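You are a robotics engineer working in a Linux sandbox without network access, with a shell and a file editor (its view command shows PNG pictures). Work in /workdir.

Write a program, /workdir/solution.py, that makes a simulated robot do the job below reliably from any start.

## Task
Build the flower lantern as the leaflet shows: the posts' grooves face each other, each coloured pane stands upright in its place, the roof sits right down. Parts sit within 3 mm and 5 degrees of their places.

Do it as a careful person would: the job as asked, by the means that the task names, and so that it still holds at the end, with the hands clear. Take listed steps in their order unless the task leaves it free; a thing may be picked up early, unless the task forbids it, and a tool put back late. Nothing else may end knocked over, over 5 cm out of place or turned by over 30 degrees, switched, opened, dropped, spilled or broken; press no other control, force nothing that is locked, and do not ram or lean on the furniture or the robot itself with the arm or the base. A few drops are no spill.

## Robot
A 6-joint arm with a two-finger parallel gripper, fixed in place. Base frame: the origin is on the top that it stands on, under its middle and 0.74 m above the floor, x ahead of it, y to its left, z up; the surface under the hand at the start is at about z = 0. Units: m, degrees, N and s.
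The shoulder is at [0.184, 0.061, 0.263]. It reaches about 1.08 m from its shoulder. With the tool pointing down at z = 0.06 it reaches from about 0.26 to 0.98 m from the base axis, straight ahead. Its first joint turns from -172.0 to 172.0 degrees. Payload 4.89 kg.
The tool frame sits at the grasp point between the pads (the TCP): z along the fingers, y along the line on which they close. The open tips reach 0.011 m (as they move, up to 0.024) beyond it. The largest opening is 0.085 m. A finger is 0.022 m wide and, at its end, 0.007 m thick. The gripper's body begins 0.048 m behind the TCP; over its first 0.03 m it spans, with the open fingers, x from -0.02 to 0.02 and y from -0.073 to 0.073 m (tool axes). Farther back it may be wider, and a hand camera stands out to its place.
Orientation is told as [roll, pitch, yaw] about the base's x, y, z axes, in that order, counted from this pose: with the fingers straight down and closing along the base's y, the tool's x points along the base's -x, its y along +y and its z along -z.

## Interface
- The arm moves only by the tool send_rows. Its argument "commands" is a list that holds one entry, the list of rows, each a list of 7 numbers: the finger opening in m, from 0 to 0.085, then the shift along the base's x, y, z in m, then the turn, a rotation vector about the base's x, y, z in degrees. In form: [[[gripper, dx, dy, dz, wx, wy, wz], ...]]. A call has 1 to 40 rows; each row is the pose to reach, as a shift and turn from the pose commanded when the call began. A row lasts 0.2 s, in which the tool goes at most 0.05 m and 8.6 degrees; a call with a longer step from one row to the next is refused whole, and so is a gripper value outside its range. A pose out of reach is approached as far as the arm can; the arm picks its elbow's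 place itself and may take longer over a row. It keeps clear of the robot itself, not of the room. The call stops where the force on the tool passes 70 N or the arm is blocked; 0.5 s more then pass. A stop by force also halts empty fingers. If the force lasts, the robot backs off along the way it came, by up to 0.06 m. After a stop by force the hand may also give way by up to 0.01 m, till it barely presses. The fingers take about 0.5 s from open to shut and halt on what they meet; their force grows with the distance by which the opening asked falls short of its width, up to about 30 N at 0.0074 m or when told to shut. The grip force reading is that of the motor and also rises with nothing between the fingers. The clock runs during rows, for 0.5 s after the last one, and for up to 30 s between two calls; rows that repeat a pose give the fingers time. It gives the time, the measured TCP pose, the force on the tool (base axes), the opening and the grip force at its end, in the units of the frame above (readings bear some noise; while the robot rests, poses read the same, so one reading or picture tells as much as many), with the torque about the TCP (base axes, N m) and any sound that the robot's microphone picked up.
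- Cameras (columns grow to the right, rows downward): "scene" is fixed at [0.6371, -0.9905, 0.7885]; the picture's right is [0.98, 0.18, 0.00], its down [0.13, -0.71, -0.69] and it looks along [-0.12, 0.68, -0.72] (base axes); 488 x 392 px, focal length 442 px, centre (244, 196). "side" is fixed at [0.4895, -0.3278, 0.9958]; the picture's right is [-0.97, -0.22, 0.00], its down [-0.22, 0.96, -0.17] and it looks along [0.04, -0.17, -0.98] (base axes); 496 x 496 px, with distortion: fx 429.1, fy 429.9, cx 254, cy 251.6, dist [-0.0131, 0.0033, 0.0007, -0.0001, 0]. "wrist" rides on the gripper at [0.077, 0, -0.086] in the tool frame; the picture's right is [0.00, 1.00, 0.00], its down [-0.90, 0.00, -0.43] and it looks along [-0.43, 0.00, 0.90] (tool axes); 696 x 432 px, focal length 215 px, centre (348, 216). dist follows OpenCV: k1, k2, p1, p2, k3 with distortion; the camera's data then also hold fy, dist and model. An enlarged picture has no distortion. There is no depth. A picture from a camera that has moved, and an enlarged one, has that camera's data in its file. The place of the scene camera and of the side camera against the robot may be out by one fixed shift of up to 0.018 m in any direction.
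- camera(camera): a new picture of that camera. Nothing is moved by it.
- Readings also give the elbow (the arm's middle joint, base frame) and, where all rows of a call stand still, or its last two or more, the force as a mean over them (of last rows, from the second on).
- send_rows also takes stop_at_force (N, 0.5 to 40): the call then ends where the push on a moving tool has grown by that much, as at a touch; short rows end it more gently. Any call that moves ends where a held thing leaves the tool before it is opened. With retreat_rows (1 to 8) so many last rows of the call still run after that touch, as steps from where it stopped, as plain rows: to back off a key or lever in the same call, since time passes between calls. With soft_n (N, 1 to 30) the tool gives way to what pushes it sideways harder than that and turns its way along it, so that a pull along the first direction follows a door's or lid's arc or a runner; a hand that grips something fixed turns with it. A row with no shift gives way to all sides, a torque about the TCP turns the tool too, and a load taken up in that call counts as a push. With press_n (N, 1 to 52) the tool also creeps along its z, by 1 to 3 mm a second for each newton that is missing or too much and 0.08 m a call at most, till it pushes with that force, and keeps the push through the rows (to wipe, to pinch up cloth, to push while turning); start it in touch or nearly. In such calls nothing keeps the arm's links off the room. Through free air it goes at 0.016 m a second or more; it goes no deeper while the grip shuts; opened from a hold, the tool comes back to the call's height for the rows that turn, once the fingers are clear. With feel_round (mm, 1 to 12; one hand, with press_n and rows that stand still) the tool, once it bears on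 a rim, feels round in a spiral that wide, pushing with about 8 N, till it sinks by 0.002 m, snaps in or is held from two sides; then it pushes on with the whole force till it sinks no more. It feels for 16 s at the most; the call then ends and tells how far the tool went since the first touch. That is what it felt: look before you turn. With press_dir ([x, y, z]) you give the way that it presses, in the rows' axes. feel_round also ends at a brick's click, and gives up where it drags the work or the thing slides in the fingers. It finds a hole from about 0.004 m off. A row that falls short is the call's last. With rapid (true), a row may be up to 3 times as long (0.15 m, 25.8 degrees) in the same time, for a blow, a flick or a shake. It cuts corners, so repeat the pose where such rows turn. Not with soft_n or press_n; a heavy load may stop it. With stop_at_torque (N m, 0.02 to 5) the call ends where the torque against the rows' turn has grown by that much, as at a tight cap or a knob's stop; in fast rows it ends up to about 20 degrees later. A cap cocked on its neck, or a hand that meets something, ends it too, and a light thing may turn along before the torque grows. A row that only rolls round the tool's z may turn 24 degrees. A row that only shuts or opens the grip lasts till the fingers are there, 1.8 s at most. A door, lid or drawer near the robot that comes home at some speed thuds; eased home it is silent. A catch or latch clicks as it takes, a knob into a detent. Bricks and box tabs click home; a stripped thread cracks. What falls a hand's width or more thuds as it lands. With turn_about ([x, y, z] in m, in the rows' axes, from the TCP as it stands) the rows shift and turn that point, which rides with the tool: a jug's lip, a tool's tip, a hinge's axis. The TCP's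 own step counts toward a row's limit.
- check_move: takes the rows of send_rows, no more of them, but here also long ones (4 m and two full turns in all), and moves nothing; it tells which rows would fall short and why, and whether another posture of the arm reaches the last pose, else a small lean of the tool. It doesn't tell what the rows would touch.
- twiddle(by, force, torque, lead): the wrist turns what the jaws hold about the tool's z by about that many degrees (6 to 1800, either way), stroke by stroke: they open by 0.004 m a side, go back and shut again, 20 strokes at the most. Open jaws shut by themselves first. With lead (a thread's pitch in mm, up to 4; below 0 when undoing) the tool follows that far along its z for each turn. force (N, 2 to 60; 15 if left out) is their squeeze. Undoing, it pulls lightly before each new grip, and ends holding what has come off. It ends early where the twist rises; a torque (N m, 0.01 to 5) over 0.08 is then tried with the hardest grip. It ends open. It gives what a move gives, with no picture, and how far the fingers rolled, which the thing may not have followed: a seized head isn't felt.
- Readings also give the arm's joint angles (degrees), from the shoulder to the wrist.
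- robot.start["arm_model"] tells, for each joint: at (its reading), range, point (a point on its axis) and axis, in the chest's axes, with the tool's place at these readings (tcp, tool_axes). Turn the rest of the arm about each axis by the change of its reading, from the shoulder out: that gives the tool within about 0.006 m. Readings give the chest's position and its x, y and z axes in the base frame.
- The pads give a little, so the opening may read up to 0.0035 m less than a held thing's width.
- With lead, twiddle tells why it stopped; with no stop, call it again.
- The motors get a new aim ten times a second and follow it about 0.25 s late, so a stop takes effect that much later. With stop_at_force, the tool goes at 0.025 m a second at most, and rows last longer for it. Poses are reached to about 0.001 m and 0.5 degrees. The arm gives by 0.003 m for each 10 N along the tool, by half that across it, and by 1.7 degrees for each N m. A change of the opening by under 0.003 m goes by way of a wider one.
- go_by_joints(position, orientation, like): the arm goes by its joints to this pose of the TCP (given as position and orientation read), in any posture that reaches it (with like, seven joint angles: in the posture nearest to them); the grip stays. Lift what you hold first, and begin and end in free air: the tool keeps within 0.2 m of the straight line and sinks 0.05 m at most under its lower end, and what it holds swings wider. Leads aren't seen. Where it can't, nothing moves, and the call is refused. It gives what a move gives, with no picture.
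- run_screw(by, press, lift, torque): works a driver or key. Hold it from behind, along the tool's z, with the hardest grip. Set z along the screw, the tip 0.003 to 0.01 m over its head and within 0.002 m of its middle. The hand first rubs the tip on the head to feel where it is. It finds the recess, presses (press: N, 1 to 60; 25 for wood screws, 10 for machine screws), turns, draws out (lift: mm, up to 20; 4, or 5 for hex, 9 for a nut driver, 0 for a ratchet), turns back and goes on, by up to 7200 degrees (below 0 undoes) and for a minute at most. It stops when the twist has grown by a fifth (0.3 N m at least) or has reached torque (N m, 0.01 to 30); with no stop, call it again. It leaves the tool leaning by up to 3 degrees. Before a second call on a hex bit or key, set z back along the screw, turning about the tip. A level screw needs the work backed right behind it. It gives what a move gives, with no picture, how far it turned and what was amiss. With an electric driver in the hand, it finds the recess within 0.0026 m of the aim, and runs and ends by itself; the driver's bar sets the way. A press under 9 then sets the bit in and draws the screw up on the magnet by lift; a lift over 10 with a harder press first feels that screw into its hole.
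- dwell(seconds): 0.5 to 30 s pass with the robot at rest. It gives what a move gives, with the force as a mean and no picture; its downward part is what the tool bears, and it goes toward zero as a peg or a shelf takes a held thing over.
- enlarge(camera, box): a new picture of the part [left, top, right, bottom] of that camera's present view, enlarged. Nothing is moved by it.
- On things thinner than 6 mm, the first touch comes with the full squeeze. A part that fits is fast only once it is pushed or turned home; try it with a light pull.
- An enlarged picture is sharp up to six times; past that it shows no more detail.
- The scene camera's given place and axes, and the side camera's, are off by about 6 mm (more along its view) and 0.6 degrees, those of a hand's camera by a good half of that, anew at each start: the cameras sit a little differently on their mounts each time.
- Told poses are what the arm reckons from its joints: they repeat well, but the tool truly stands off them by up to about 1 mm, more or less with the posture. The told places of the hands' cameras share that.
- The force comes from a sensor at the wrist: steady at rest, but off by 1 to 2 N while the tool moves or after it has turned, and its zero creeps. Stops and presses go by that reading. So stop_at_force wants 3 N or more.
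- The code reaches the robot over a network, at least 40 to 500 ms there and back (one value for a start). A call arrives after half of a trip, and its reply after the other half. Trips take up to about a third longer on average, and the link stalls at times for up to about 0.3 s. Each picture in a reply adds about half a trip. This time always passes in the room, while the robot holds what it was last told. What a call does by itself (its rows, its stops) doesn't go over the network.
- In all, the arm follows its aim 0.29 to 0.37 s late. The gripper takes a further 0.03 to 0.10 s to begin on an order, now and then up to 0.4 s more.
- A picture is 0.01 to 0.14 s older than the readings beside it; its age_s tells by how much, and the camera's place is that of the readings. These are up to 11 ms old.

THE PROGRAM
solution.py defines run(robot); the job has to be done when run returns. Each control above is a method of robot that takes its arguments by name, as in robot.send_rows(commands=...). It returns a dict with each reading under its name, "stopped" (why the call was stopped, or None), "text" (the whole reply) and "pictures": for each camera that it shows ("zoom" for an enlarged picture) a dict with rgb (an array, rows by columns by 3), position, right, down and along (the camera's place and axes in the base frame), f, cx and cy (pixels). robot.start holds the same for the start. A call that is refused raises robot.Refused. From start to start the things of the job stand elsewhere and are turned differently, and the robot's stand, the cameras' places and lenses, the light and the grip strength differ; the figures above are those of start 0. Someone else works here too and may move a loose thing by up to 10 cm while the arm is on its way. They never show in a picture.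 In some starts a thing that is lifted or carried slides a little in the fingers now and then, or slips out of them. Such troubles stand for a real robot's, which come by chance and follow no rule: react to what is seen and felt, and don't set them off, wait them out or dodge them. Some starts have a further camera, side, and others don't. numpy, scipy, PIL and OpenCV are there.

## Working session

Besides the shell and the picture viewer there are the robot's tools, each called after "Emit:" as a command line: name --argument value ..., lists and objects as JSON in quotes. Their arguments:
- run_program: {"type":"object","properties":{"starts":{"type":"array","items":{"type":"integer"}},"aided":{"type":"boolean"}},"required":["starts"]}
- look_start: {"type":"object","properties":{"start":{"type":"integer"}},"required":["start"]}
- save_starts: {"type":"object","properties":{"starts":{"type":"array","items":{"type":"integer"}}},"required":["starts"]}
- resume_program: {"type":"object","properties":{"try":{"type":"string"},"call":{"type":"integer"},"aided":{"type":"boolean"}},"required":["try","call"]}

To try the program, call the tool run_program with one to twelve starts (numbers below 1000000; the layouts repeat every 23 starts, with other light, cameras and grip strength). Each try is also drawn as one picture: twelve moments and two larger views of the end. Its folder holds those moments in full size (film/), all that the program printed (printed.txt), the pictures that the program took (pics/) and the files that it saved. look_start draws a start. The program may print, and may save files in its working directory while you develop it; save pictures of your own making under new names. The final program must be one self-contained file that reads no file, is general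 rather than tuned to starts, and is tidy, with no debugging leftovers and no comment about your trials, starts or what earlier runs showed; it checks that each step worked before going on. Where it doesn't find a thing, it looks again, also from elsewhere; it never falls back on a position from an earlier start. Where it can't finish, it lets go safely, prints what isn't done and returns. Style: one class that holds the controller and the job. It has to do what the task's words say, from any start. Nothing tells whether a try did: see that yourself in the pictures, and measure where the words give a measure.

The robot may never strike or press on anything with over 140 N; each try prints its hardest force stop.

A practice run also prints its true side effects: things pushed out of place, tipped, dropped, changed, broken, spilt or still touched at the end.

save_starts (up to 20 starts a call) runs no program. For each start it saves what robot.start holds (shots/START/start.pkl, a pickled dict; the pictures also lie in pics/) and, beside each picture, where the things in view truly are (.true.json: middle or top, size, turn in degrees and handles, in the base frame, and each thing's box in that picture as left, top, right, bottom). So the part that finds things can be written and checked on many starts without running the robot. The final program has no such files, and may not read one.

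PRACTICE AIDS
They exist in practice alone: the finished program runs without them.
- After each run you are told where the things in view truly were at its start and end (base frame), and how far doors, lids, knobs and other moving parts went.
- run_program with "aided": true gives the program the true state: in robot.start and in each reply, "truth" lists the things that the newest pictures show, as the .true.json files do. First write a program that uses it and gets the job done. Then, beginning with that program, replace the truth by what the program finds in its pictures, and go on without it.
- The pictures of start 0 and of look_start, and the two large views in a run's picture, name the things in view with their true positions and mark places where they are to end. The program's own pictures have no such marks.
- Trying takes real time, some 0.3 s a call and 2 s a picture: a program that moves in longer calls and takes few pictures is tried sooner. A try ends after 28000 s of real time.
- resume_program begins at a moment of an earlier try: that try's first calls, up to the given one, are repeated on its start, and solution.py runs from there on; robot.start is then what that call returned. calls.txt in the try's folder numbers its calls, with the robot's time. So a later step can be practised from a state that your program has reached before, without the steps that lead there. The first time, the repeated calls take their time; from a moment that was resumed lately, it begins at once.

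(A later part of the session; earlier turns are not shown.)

```bash
cd /workdir; grep -v -e '^zoom' -e '^chest' -e '^elbow' -e '^joint' runs/006_start0/printed.txt | cut -c1-220 | head -120
```

```text
go [ 0.5175 -0.609   0.25  ] err mm [-0.1 -0.1  0.2] [ 0.14 -0.   -0.1 ] F [-1.2 -1.4  0.8] T [0.19, -0.17, 0.0] w 0.0604 0.0 None [] t 2.5 1.9 
go [ 0.5599 -0.6514  0.07  ] err mm [ 0.1 -0.1  0. ] [0. 0. 0.] F [-1.  -1.1  0.7] T [0.16, -0.13, 0.0] w 0.0604 0.1 None [] t 4.7 1.7 
go [ 0.5175 -0.609   0.07  ] err mm [ 0.  -0.2 -0.4] [0. 0. 0.] F [-0.8 -1.3  0.4] T [0.19, -0.11, 0.0] w 0.0604 0.1 None [] t 6.4 1.2 
go [ 0.5175 -0.609   0.033 ] err mm [-0.1  0.2 -0.1] [0. 0. 0.] F [-0.8 -1.8  0.8] T [0.25, -0.11, 0.0] w 0.0604 0.0 None [] t 7.9 1.1 
go [ 0.5175 -0.609   0.033 ] err mm [-0.1  0.2  0.3] [0. 0. 0.] F [-1.4 -1.2  1.8] T [0.16, -0.2, 0.0] w 0.0376 29.1 None [] t 9.4 1.6 
go [ 0.5175 -0.609   0.12  ] err mm [ 0.  -0.3  0. ] [0. 0. 0.] F [-1.4 -1.  -0.7] T [0.15, -0.19, 0.0] w 0.0376 29.3 None [] t 11.1 2.1 
go [ 0.5622 -0.4284  0.09  ] err mm [ 0.   0.  -0.1] [0. 0. 0.] F [-1.5 -1.5  0. ] T [0.21, -0.19, 0.0] w 0.0376 30.0 None [] t 13.4 2.5 
go [ 0.5622 -0.4284  0.0901] err mm [-0.1 -0.1 -0.2] [0. 0. 0.] F [-1.3 -1.8  0.1] T [0.26, -0.17, 0.0] w 0.0376 29.8 None [] t 14.8 1.9 
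  exact [-0.1 -0.1 -0.1] [0. 0. 0.]
go [ 0.5622 -0.4284  0.07  ] err mm [ 0.2 -0.7  6.6] [0. 0. 0.] F [ 0.1 -0.1  1.4] T [-0.03, -0.02, 0.01] w 0.0376 29.9 stopped in row 5: the force on the tool changed by as much as was asked; the commanded pose now lies
time: 16.7
position: [0.5624, -0.4291, 0.0766]
orientation: [0.0, 0.0, -45.0]
ft_force: [0.1, -0.1, 1.4]
ft_torque: [-0.03, -0.02, 0.01]
gripper_width: 0.0376
grasp_force: 29.9
stopped in row 5: the force on the tool changed by as much as was asked; the commanded pose now lies on the row's line, as far along as the tool got
go [ 0.5624 -0.4291  0.0766] err mm [-0.1  0.1  0. ] [0. 0. 0.] F [0.1 0.2 0.6] T [-0.04, 0.01, 0.0] w 0.0552 0.1 None [] t 17.9 1.7 
go [ 0.5622 -0.4284  0.2   ] err mm [-0.5  0.6 -0.2] [0. 0. 0.] F [ 0.   0.1 -0.1] T [-0.01, 0.0, -0.01] w 0.0552 0.0 None [] t 19.8 1.5 
[([0.562, -0.429, 0.067], 115.0, 0, [0.043, 0.09])]
POST
go [ 0.4597 -0.2834  0.21  ] err mm [-0.6  0.1 -0.4] [-0.14 -0.14  0.  ] F [0.3 0.3 0.1] T [-0.04, 0.03, -0.01] w 0.04 0.0 None [] t 21.7 1.4 
go [ 0.4597 -0.2834  0.18  ] err mm [-0.5  0.5 -0.8] [0. 0. 0.] F [0.  0.2 0.8] T [-0.04, 0.01, 0.0] w 0.04 0.0 None [] t 23.1 1.0 
go [ 0.4601 -0.284   0.1808] err mm [-0.7  1.  -0.4] [0. 0. 0.] F [0.2 0.2 0.4] T [-0.03, 0.03, 0.0] w 0.04 0.0 None [] t 24.4 0.9 
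  exact [-0.3  0.4  0.4] [0. 0. 0.]
go [ 0.4597 -0.2834  0.132 ] err mm [-0.2 -0.2  0.6] [0. 0. 0.] F [-0.1  0.3  0.6] T [-0.06, -0.01, 0.01] w 0.04 0.0 None [] t 26.1 1.3 
go [ 0.4597 -0.2834  0.132 ] err mm [-0.2 -0.2  0.8] [0. 0. 0.] F [0.  0.7 1.3] T [-0.13, -0.03, 0.01] w 0.016 30.1 None [] t 27.4 3.0 
go [ 0.4597 -0.2834  0.17  ] err mm [0.  0.4 0.6] [0. 0. 0.] F [ 0.5  0.  -0.2] T [-0.01, 0.07, -0.01] w 0.016 30.1 None [] t 29.1 2.9 
go [ 0.4597 -0.2834  0.29  ] err mm [ 0.2 -0.3  0.7] [0. 0. 0.] F [-0.3  0.4 -0.6] T [-0.07, -0.03, -0.01] w 0.016 29.3 None [] t 30.6 2.6 
go [ 0.623  -0.4284  0.29  ] err mm [ 0.3  0.3 -0.4] [0.07 0.07 0.  ] F [-0.1  0.   0. ] T [-0.02, -0.01, 0.01] w 0.016 29.3 None [] t 32.8 3.1 
go [ 0.623  -0.4284  0.167 ] err mm [0.4 0.1 0.8] [0. 0. 0.] F [0.1 0.4 0.2] T [-0.06, 0.02, 0.01] w 0.016 29.7 None [] t 34.7 3.4 
go [ 0.6226 -0.4285  0.1662] err mm [-0.2  0.   0.7] [0. 0. 0.] F [0.4 0.3 0.3] T [-0.03, 0.05, 0.0] w 0.016 29.6 None [] t 36.1 1.8 
  exact [-0.6 -0.1 -0.1] [0. 0. 0.]
go [ 0.623  -0.4284  0.13  ] err mm [-0.3 -0.1 17.5] [ 0.   -0.14  0.  ] F [ 0.6 -0.2  1.2] T [-0.05, -0.05, 0.0] w 0.016 29.3 stopped in row 8: the force on the tool changed by as much as was asked; the commanded pose n
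time: 38.5
position: [0.6227, -0.4285, 0.1475]
orientation: [0.1, -0.1, -45.0]
ft_force: [0.6, -0.2, 1.2]
ft_torque: [-0.05, -0.05, 0.0]
gripper_width: 0.016
grasp_force: 29.3
stopped in row 8: the force on the tool changed by as much as was asked; the commanded pose now lies on the row's line, as far along as the tool got
go [ 0.6227 -0.4285  0.1475] err mm [0. 0. 0.] [ 0.   -0.14  0.  ] F [-0.1 -0.1 -0.1] T [0.0, -0.01, -0.01] w 0.04 0.0 None [] t 39.8 2.4 
go [ 0.623  -0.4284  0.21  ] err mm [-0.3  0.3  0. ] [ 0.   -0.14  0.  ] F [-0.4  0.  -1. ] T [0.0, -0.04, -0.02] w 0.0404 0.0 None [] t 41.3 1.2 
[([0.371, -0.287, 0.08], 45.0, 0, [0.012, 0.147]), ([0.413, -0.33, 0.08], -45.0, 0, [0.012, 0.147]), ([0.416, -0.241, 0.08], -135.0, 0, [0.012, 0.147]), ([0.622, -0.428, 0.095], 135.0, 0, [0.027, 0.162])]
POST
go [ 0.3713 -0.287   0.21  ] err mm [-0.1  0.2 -0.7] [-0.14 -0.28  0.  ] F [ 0.1 -0.7 -0.4] T [0.1, 0.02, 0.01] w 0.04 0.1 None [] t 43.8 1.8 
go [ 0.3713 -0.287   0.18  ] err mm [ 0.5 -0.   0.2] [ 0.   -0.14  0.  ] F [ 0.   0.2 -0.2] T [-0.03, 0.01, 0.0] w 0.04 0.1 None [] t 45.2 1.6 
go [ 0.3708 -0.287   0.1798] err mm [-0.1 -0.3  0.2] [ 0.   -0.28  0.  ] F [ 0.2 -0.3 -0.1] T [0.04, 0.05, 0.0] w 0.04 0.0 None [] t 46.5 1.2 
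  exact [-0.6 -0.3  0. ] [ 0.   -0.14  0.  ]
go [ 0.3713 -0.287   0.132 ] err mm [-0.5  0.3 -0.2] [ 0.14 -0.   -0.  ] F [ 0.2 -0.1  0.4] T [0.01, 0.04, 0.0] w 0.04 0.0 None [] t 48.2 1.3 
go [ 0.3713 -0.287   0.132 ] err mm [-0.5  0.3 -0.1] [ 0.14 -0.   -0.  ] F [-0.2  0.   0.4] T [0.01, -0.04, 0.0] w 0.016 29.7 None [] t 49.8 2.5 
go [ 0.3713 -0.287   0.17  ] err mm [-0.6  0.4 -0.4] [ 0.14 -0.   -0.  ] F [ 0.2  0.  -1. ] T [0.0, 0.05, 0.0] w 0.016 29.9 None [] t 51.5 2.4 
go [ 0.3713 -0.287   0.29  ] err mm [-0.8  0.4 -0.6] [ 0.14 -0.   -0.  ] F [ 0.   0.2 -1. ] T [-0.03, 0.0, -0.01] w 0.016 29.9 None [] t 53.0 2.1 
go [ 0.5622 -0.4892  0.29  ] err mm [-0.6  0.2 -0.3] [ 0.14 -0.   -0.  ] F [-0.4  0.3 -0.8] T [-0.05, -0.04, 0.0] w 0.016 29.4 None [] t 55.3 3.5 
go [ 0.5622 -0.4892  0.167 ] err mm [-0.1 -0.1 -0.2] [ 0.14 -0.   -0.  ] F [0.3 0.  0.2] T [0.0, 0.06, 0.01] w 0.016 29.6 None [] t 57.2 3.0 
go [ 0.5623 -0.4891  0.1672] err mm [-0.2 -0.2 -0.4] [ 0.28  0.   -0.  ] F [ 0.4 -0.2  0. ] T [0.03, 0.06, 0.0] w 0.016 30.0 None [] t 58.6 1.5 
  exact [-0.1 -0.1 -0.2] [ 0.14 -0.   -0.  ]
go [ 0.5622 -0.4892  0.13  ] err mm [-0.1 -0.6 16.7] [-0.07 -0.07  0.  ] F [ 0.  -0.7  0.1] T [-0.11, -0.09, 0.0] w 0.016 29.9 stopped in row 9: the force on the tool changed by as much as was asked; the commanded pose n
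time: 61.0
position: [0.5621, -0.4898, 0.1467]
orientation: [0.0, -0.1, -45.0]
ft_force: [0.0, -0.7, 0.1]
ft_torque: [-0.11, -0.09, 0.0]
gripper_width: 0.016
grasp_force: 29.9
stopped in row 9: the force on the tool changed by as much as was asked; the commanded pose now lies on the row's line, as far along as the tool got
go [ 0.5621 -0.4898  0.1467] err mm [-0.2  0.8 -0.1] [-0.07 -0.07  0.  ] F [-0.3  0.3 -0.6] T [-0.03, -0.05, -0.01] w 0.04 0.1 None [] t 62.4 2.4 
go [ 0.5622 -0.4892  0.21  ] err mm [-0.3  0.6  0. ] [-0.07 -0.07  0.  ] F [-0.2  0.  -1. ] T [0.0, -0.03, -0.01] w 0.0404 0.0 None [] t 63.9 1.2 
[([0.562, -0.489, 0.095], 45.0, 0, [0.027, 0.162]), ([0.413, -0.33, 0.08], -45.0, 0, [0.012, 0.147]), ([0.416, -0.241, 0.08], -135.0, 0, [0.012, 0.147]), ([0.622, -0.428, 0.095], 135.0, 0, [0.027, 0.162])]
POST
go [ 0.4172 -0.241   0.21  ] err mm [-0.4  0.9 -0.1] [-0.21 -0.21  0.  ] F [ 0.2 -0.4 -1.3] T [0.07, 0.03, -0.01] w 0.04 0.0 None [] t 66.4 1.6 
go [ 0.4172 -0.241   0.18  ] err mm [-0.5  0.9 -0.4] [-0.07 -0.07  0.  ] F [-0.3  0.2 -0.7] T [-0.02, -0.03, 0.0] w 0.04 0.0 None [] t 67.8 1.5 
go [ 0.4178 -0.2419  0.1804] err mm [-0.8  0.8 -0.6] [-0.14 -0.14  0.  ] F [ 0.   0.1 -0.2] T [-0.01, 0.0, 0.0] w 0.04 0.0 None [] t 69.1 0.9 
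  exact [-0.2 -0.1 -0.2] [-0.07 -0.07  0.  ]
go [ 0.4172 -0.241   0.132 ] err mm [0.2 0.  0.1] [0.07 0.07 0.  ] F [-0.1 -0.3 -0.3] T [0.04, -0.01, 0.0] w 0.04 0.0 None [] t 70.8 1.1 
go [ 0.4172 -0.241   0.132 ] err mm [ 0.2 -0.1  0.3] [0.14 0.14 0.  ] F [0.3 0.2 0.3] T [-0.02, 0.08, 0.0] w 0.016 30.0 None [] t 72.2 2.1 
go [ 0.4172 -0.241   0.17  ] err mm [-0.  -0.1 -0.1] [0.07 0.07 0.  ] F [ 0.   0.4 -1.6] T [-0.04, 0.0, -0.01] w 0.016 29.7 None [] t 73.9 2.5 
go [ 0.4172 -0.241   0.29  ] err mm [ 0.1 -0.3  0.3] [0.14 0.14 0.  ] F [ 0.   0.  -0.9] T [0.01, 0.0, -0.01] w 0.016 29.7 None [] t 75.5 2.4 
go [ 0.5622 -0.3676  0.29  ] err mm [ 0.5 -0.   0.3] [0.14 0.14 0.  ] F [-0.3  0.  -0.7] T [-0.01, -0.03, -0.02] w 0.016 29.5 None [] t 77.4 2.4 
go [ 0.5622 -0.3676  0.167 ] err mm [ 0.4 -0.3  0.5] [0.07 0.07 0.  ] F [-0.2  0.2 -0.4] T [-0.02, -0.03, -0.01] w 0.016 29.9 None [] t 79.3 3.5 
go [ 0.5618 -0.3673  0.1665] err mm [-0.  -0.8 -0.1] [0.14 0.14 0.  ] F [-0.1  0.1 -0.7] T [0.0, 0.0, -0.01] w 0.016 29.4 None [] t 80.7 1.9 
  exact [-0.4 -0.5 -0.6] [0.07 0.07 0.  ]
go [ 0.5622 -0.3676  0.13  ] err mm [ 0.  -0.6 16.9] [0. 0. 0.] F [ 0.2 -0.3  1.2] T [-0.05, -0.07, 0.0] w 0.016 29.5 stopped in row 8: the force on the tool changed by as much as was asked; the commanded pose now lies o
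time: 83.1
position: [0.5622, -0.3682, 0.1469]
orientation: [0.0, 0.0, -45.0]
ft_force: [0.2, -0.3, 1.2]
ft_torque: [-0.05, -0.07, 0.0]
gripper_width: 0.016
grasp_force: 29.5
stopped in row 8: the force on the tool changed by as much as was asked; the commanded pose now lies on the row's line, as far along as the tool got
go [ 0.5622 -0.3682  0.1469] err mm [0.  0.1 0. ] [0. 0. 0.] F [ 0.1 -0.3  0. ] T [0.04, 0.02, 0.0] w 0.04 0.1 None [] t 84.4 2.1 
go [ 0.5622 -0.3676  0.21  ] err mm [0.  0.5 0.2] [0. 0. 0.] F [ 0.2 -0.2 -0.2] T [0.02, 0.02, -0.01] w 0.0404 0.0 None [] t 86.0 1.3 
[([0.562, -0.489, 0.095], 45.0, 0, [0.027, 0.162]), ([0.413, -0.33, 0.08], -45.0, 0, [0.012, 0.147]), ([0.561, -0.367, 0.095], -135.0, 0, [0.027, 0.162]), ([0.622, -0.428, 0.095], 135.0, 0, [0.027, 0.162])]
POST
go [ 0.4137 -0.3294  0.21  ] err mm [-0.   0.9  0.1] [-0.07 -0.21  0.  ] F [0.3 0.  0.2] T [-0.02, 0.04, 0.0] w 0.04 0.0 None [] t 87.7 1.3 
go [ 0.4137 -0.3294  0.18  ] err mm [-0.1  0.6  0.4] [0. 0. 0.] F [ 0.2 -0.2  0.6] T [0.02, 0.02, 0.0] w 0.04 0.0 None [] t 89.0 0.7 
go [ 0.4138 -0.33    0.1796] err mm [-0.1  0.7 -0.2] [0. 0. 0.] F [-0.2 -0.2  0.1] T [0.03, -0.03, 0.01] w 0.04 0.0 None [] t 90.4 1.5 
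  exact [-0.   0.1 -0.6] [0. 0. 0.]
go [ 0.4137 -0.3294  0.132 ] err mm [0.4 0.2 0. ] [0. 0. 0.] F [-0.5  0.2  0.6] T [-0.04, -0.08, 0.01] w 0.04 0.0 None [] t 92.1 0.9 
go [ 0.4137 -0.3294  0.132 ] err mm [0.4 0.2 0. ] [0. 0. 0.] F [-0.4 -0.1  0.4] T [0.01, -0.04, 0.01] w 0.016 29.4 None [] t 93.4 1.5 
go [ 0.4137 -0.3294  0.17  ] err mm [-0.1  0.4 -0.2] [0. 0. 0.] F [ 0.1 -0.7 -0.6] T [0.09, 0.01, 0.0] w 0.016 29.4 None [] t 95.1 2.4 
go [ 0.4137 -0.3294  0.29  ] err mm [ 0.1  0.3 -0.3] [0. 0. 0.] F [-0.4 -0.4 -0.9] T [0.04, -0.06, -0.01] w 0.016 30.1 None [] t 96.7 2.8 
go [ 0.5014 -0.4284  0.29  ] err mm [-0.2 -0.1 -0.4] [0. 0. 0.] F [-0.7  0.6  0.1] T [-0.1, -0.1, -0.02] w 0.016 29.9 None [] t 98.4 2.7 
go [ 0.5014 -0.4284  0.167 ] err mm [ 0.3 -0.2 -0.1] [0. 0. 0.] F [-0.2  0.2 -0.2] T [-0.04, -0.03, 0.0] w 0.016 30.1 None [] t 100.3 2.9 
go [ 0.5011 -0.4282  0.1671] err mm [-0.3 -0.6 -0.5] [0. 0. 0.] F [ 0.3  0.1 -0.3] T [-0.03, 0.02, 0.0] w 0.016 30.1 None [] t 101.7 1.7 
  exact [-0.6 -0.4 -0.4] [0. 0. 0.]
go [ 0.5014 -0.4284  0.13  ] err mm [ 0.  -0.3 16.9] [-0.14 -0.14  0.  ] F [-0.1 -1.1  1. ] T [-0.04, -0.12, 0.01] w 0.016 30.2 stopped in row 8: the force on the tool changed by as much as was asked; the commanded pose 
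time: 104.0
position: [0.5014, -0.4287, 0.1469]
orientation: [0.0, -0.2, -45.0]
ft_force: [-0.1, -1.1, 1.0]
ft_torque: [-0.04, -0.12, 0.01]
gripper_width: 0.016
grasp_force: 30.2
stopped in row 8: the force on the tool changed by as much as was asked; the commanded pose now lies on the row's line, as far along as the tool got
go [ 0.5014 -0.4287  0.1469] err mm [-0.2  0.5  0. ] [-0.14 -0.14  0.  ] F [-0.5  0.3 -0.3] T [-0.04, -0.07, 0.02] w 0.04 0.1 None [] t 105.8 1.9 
go [ 0.5014 -0.4284  0.21  ] err mm [-0.5  0.7 -0.2] [-0.14 -0.14  0.  ] F [-0.5 -0.2 -0.4] T [0.02, -0.06, 0.0] w 0.04 0.0 None [] t 107.3 1.8 
```

```bash
cd /workdir; sed -n '/PANE/,$p' runs/006_start0/printed.txt | grep -e '^go' -e exact -e PANE | cut -c1-170 | head -32; python3 - <<'E'
import pickle,cv2,numpy as np
log=pickle.load(open('runs/006_start0/log.pkl','rb'))
print([(i,l[0]) for i,l in enumerate(log)])
def sheet(ix,out):
    ims=[]
    for i in ix:
        im=cv2.resize(log[i][4]['rgb'],(696,432)); cv2.putText(im,f'{i} {log[i][0]}',(5,20),0,.6,(255,0,0),2); ims.append(im)
    while len(ims)%3: ims.append(0*ims[0])
    cv2.imwrite(out,np.vstack([np.hstack(ims[i:i+3]) for i in range(0,len(ims),3)])[...,::-1])
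sheet([0,1,2,3,4,5,6,7,8,9,10,26],'/tmp/a.png')
sheet([27,28,29,30,31,32,33,49,50,52,54,55],'/tmp/b.png')
E
```

```text
PANE
go [ 0.792  -0.4885  0.21  ] err mm [-0.5  0.9 -0.3] [-0.07  0.07  0.  ] F [-0.3  0.4 -0.4] T [-0.05, -0.05, 0.01] w 0.03 0.1 None [] t 116.5 2.6 
go [ 0.792  -0.4885  0.155 ] err mm [-0.3  0.6  0.1] [-0.14 -0.    0.1 ] F [-0.3  0.1  0.5] T [0.0, -0.03, 0.02] w 0.03 0.0 None [] t 118.0 1.3 
go [ 0.7923 -0.4891  0.1549] err mm [-0.6  0.1  0.4] [-0.28 -0.    0.2 ] F [0.  0.2 0.5] T [-0.03, 0.01, 0.01] w 0.03 0.1 None [] t 119.4 1.1 
  exact [-0.3 -0.5  0.3] [-0.14 -0.    0.1 ]
go [ 0.792  -0.4885  0.11  ] err mm [0.4 0.1 0.1] [-0.14 -0.    0.1 ] F [-0.3 -0.4  0.5] T [0.04, -0.04, 0.01] w 0.03 0.1 None [] t 121.2 1.5 
go [ 0.792  -0.4885  0.11  ] err mm [0.4 0.1 0.1] [-0.21  0.07  0.1 ] F [-0.5 -0.6  0.2] T [0.01, 0.0, 0.0] w 0.0028 24.6 None [] t 122.7 2.9 
go [ 0.792  -0.4885  0.15  ] err mm [ 0.4  0.1 -0.1] [-0.14 -0.    0.1 ] F [ 0.2  0.4 -0.7] T [-0.06, 0.03, 0.01] w 0.0028 25.2 None [] t 124.4 2.9 
go [ 0.792  -0.4885  0.27  ] err mm [-0.1  0.4 -0.3] [-0.14 -0.    0.1 ] F [-0.1 -0.9 -0.8] T [0.12, -0.01, 0.0] w 0.0028 25.1 None [] t 126.2 2.2 
go [ 0.5926 -0.398   0.27  ] err mm [ 0.2  0.2 -0.1] [-0.14 -0.    0.1 ] F [ 0.4 -0.1 -0.3] T [0.03, 0.07, 0.01] w 0.0028 24.6 None [] t 128.3 2.6 
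go [ 0.5926 -0.398   0.26  ] err mm [0.4 0.5 0.2] [-0.14 -0.    0.1 ] F [-0.3 -0.1  0.5] T [0.01, -0.03, 0.02] w 0.0028 25.0 None [] t 129.6 1.5 
go [ 0.5922 -0.3985  0.2598] err mm [ 0.2 -0.5 -0.4] [ 0.07  0.07 -0.2 ] F [ 0.   0.2 -0.3] T [-0.02, 0.01, 0.01] w 0.0028 24.3 None [] t 131.0 1.4 
  exact [-0.2 -1.  -0.6] [ 0.21  0.07 -0.3 ]
go [ 0.5926 -0.398   0.135 ] err mm [-0.7 -0.3  6.1] [ 0.07 -0.07 -0.3 ] F [-0.2 -0.7  1.6] T [0.03, -0.1, 0.0] w 0.0028 24.6 stopped in row 25: the force on the tool cha
go [ 0.5919 -0.3983  0.1411] err mm [0.1 0.  0. ] [ 0.14 -0.   -0.3 ] F [ 0.  -0.3 -0.4] T [0.05, 0.0, 0.0] w 0.0248 0.0 None [] t 138.4 2.9 
go [ 0.5926 -0.398   0.21  ] err mm [-0.1 -0.1 -0.3] [ 0.14 -0.   -0.3 ] F [ 0.1 -0.2 -0.4] T [0.02, 0.01, -0.02] w 0.0248 0.1 None [] t 140.0 1.8 
PANE
go [ 0.7142 -0.5663  0.21  ] err mm [-0.  -0.1 -1. ] [ 0.21  0.07 -0.3 ] F [-0.1  0.   0.1] T [-0.01, -0.02, 0.0] w 0.03 0.2 None [] t 142.1 1.6 
go [ 0.7142 -0.5663  0.155 ] err mm [ 0.4 -0.3 -0.7] [ 0.14 -0.   -0.3 ] F [-0.7  0.1  0.2] T [-0.02, -0.1, -0.01] w 0.03 0.0 None [] t 143.7 1.2 
go [ 0.7139 -0.566   0.1557] err mm [0.5 0.1 0. ] [ 0.28  0.   -0.1 ] F [ 0.1 -0.4  0.3] T [0.05, 0.0, 0.0] w 0.03 0.0 None [] t 145.0 0.8 
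  exact [0.2 0.4 0.7] [0.14 0.   0.2 ]
go [ 0.7142 -0.5663  0.11  ] err mm [0.4 0.4 0.8] [0.14 0.   0.2 ] F [-0.5  0.1  0.3] T [-0.01, -0.07, 0.0] w 0.03 0.1 None [] t 146.7 0.9 
go [ 0.7142 -0.5663  0.11  ] err mm [-0.6  0.3  0.9] [0.14 0.   0.2 ] F [-0.3 -0.2  0.7] T [0.03, -0.02, -0.01] w 0.0028 24.8 None [] t 148.0 1.8 
go [ 0.7142 -0.5663  0.15  ] err mm [-0.2  0.3  0.8] [0.14 0.   0.2 ] F [-0.4 -0.3 -1.2] T [0.03, -0.06, -0.02] w 0.0028 24.5 None [] t 149.7 3.0 
go [ 0.7142 -0.5663  0.27  ] err mm [-0.1  0.3  0.6] [0.14 0.   0.2 ] F [-0.4 -0.1 -0.9] T [0.02, -0.05, -0.01] w 0.0028 25.0 None [] t 151.5 2.0 
go [ 0.5318 -0.398   0.27  ] err mm [-0.5  0.4  0.4] [-0.28  0.14  0.2 ] F [ 2.1  2.9 -1.6] T [-0.38, 0.29, 0.0] w 0.0028 24.1 None [] t 154.8 4.1 
go [ 0.5318 -0.398   0.26  ] err mm [-0.2  0.2  0.4] [-0.28 -0.    0.2 ] F [ 1.7  2.4 -1.5] T [-0.33, 0.22, 0.0] w 0.0028 24.9 None [] t 156.1 2.0 
go [ 0.532  -0.3982  0.2596] err mm [-0.4  0.3  0.8] [-0.07  0.07 -0.1 ] F [ 1.9  2.9 -1.2] T [-0.4, 0.26, 0.01] w 0.0028 25.1 None [] t 157.5 1.6 
  exact [-0.2  0.1  0.4] [ 0.21  0.07 -0.3 ]
go [ 0.5318 -0.398   0.135 ] err mm [ 0.1 -0.3  6.9] [ 0.14  0.14 -0.3 ] F [-0.2 -0.1  1. ] T [-0.01, -0.01, 0.0] w 0.0028 25.0 stopped in row 25: the force on the tool c
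go [ 0.5319 -0.3983  0.1419] err mm [-0.1  0.   0. ] [ 0.14  0.14 -0.3 ] F [-0.3 -0.3  0. ] T [0.05, -0.04, -0.01] w 0.0248 0.0 None [] t 164.8 2.9 
go [ 0.5318 -0.398   0.21  ] err mm [-0.1 -0.3  0.2] [ 0.14  0.14 -0.3 ] F [-0.2  0.2 -1.1] T [-0.02, -0.02, -0.02] w 0.0248 0.2 None [] t 166.3 1.9 
[(0, 'candle'), (1, 'candle'), (2, 'candle'), (3, 'candleheld'), (4, 'candleover'), (5, 'candlein'), (6, 'postabove'), (7, 'postgrip'), (8, 'postheld'), (9, 'postover'), (10, 'postin'), (11, 'postabove'), (12, 'postgrip'), (13, 'postheld'), (14, 'postover'), (15, 'postin'), (16, 'postabove'), (17, 'postgrip'), (18, 'postheld'), (19, 'postover'), (20, 'postin'), (21, 'postabove'), (22, 'postgrip'), (23, 'postheld'), (24, 'postover'), (25, 'postin'), (26, 'posts4'), (27, 'posts4'), (28, 'paneabove'), (29, 'panegrip'), (30, 'paneheld'), (31, 'paneover'), (32, 'scene'), (33, 'panein'), (34, 'paneabove'), (35, 'panegrip'), (36, 'paneheld'), (37, 'paneover'), (38, 'panein'), (39, 'paneabove'), (40, 'panegrip'), (41, 'paneheld'), (42, 'paneover'), (43, 'panein'), (44, 'paneabove'), (45, 'panegrip'), (46, 'paneheld'), (47, 'paneover'), (48, 'panein'), (49, 'panes4'), (50, 'roofabove'), (51, 'knob'), (52, 'roofheld'), (53, 'roofheldfull'), (54, 'scene'), (55, 'roofon')]
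```

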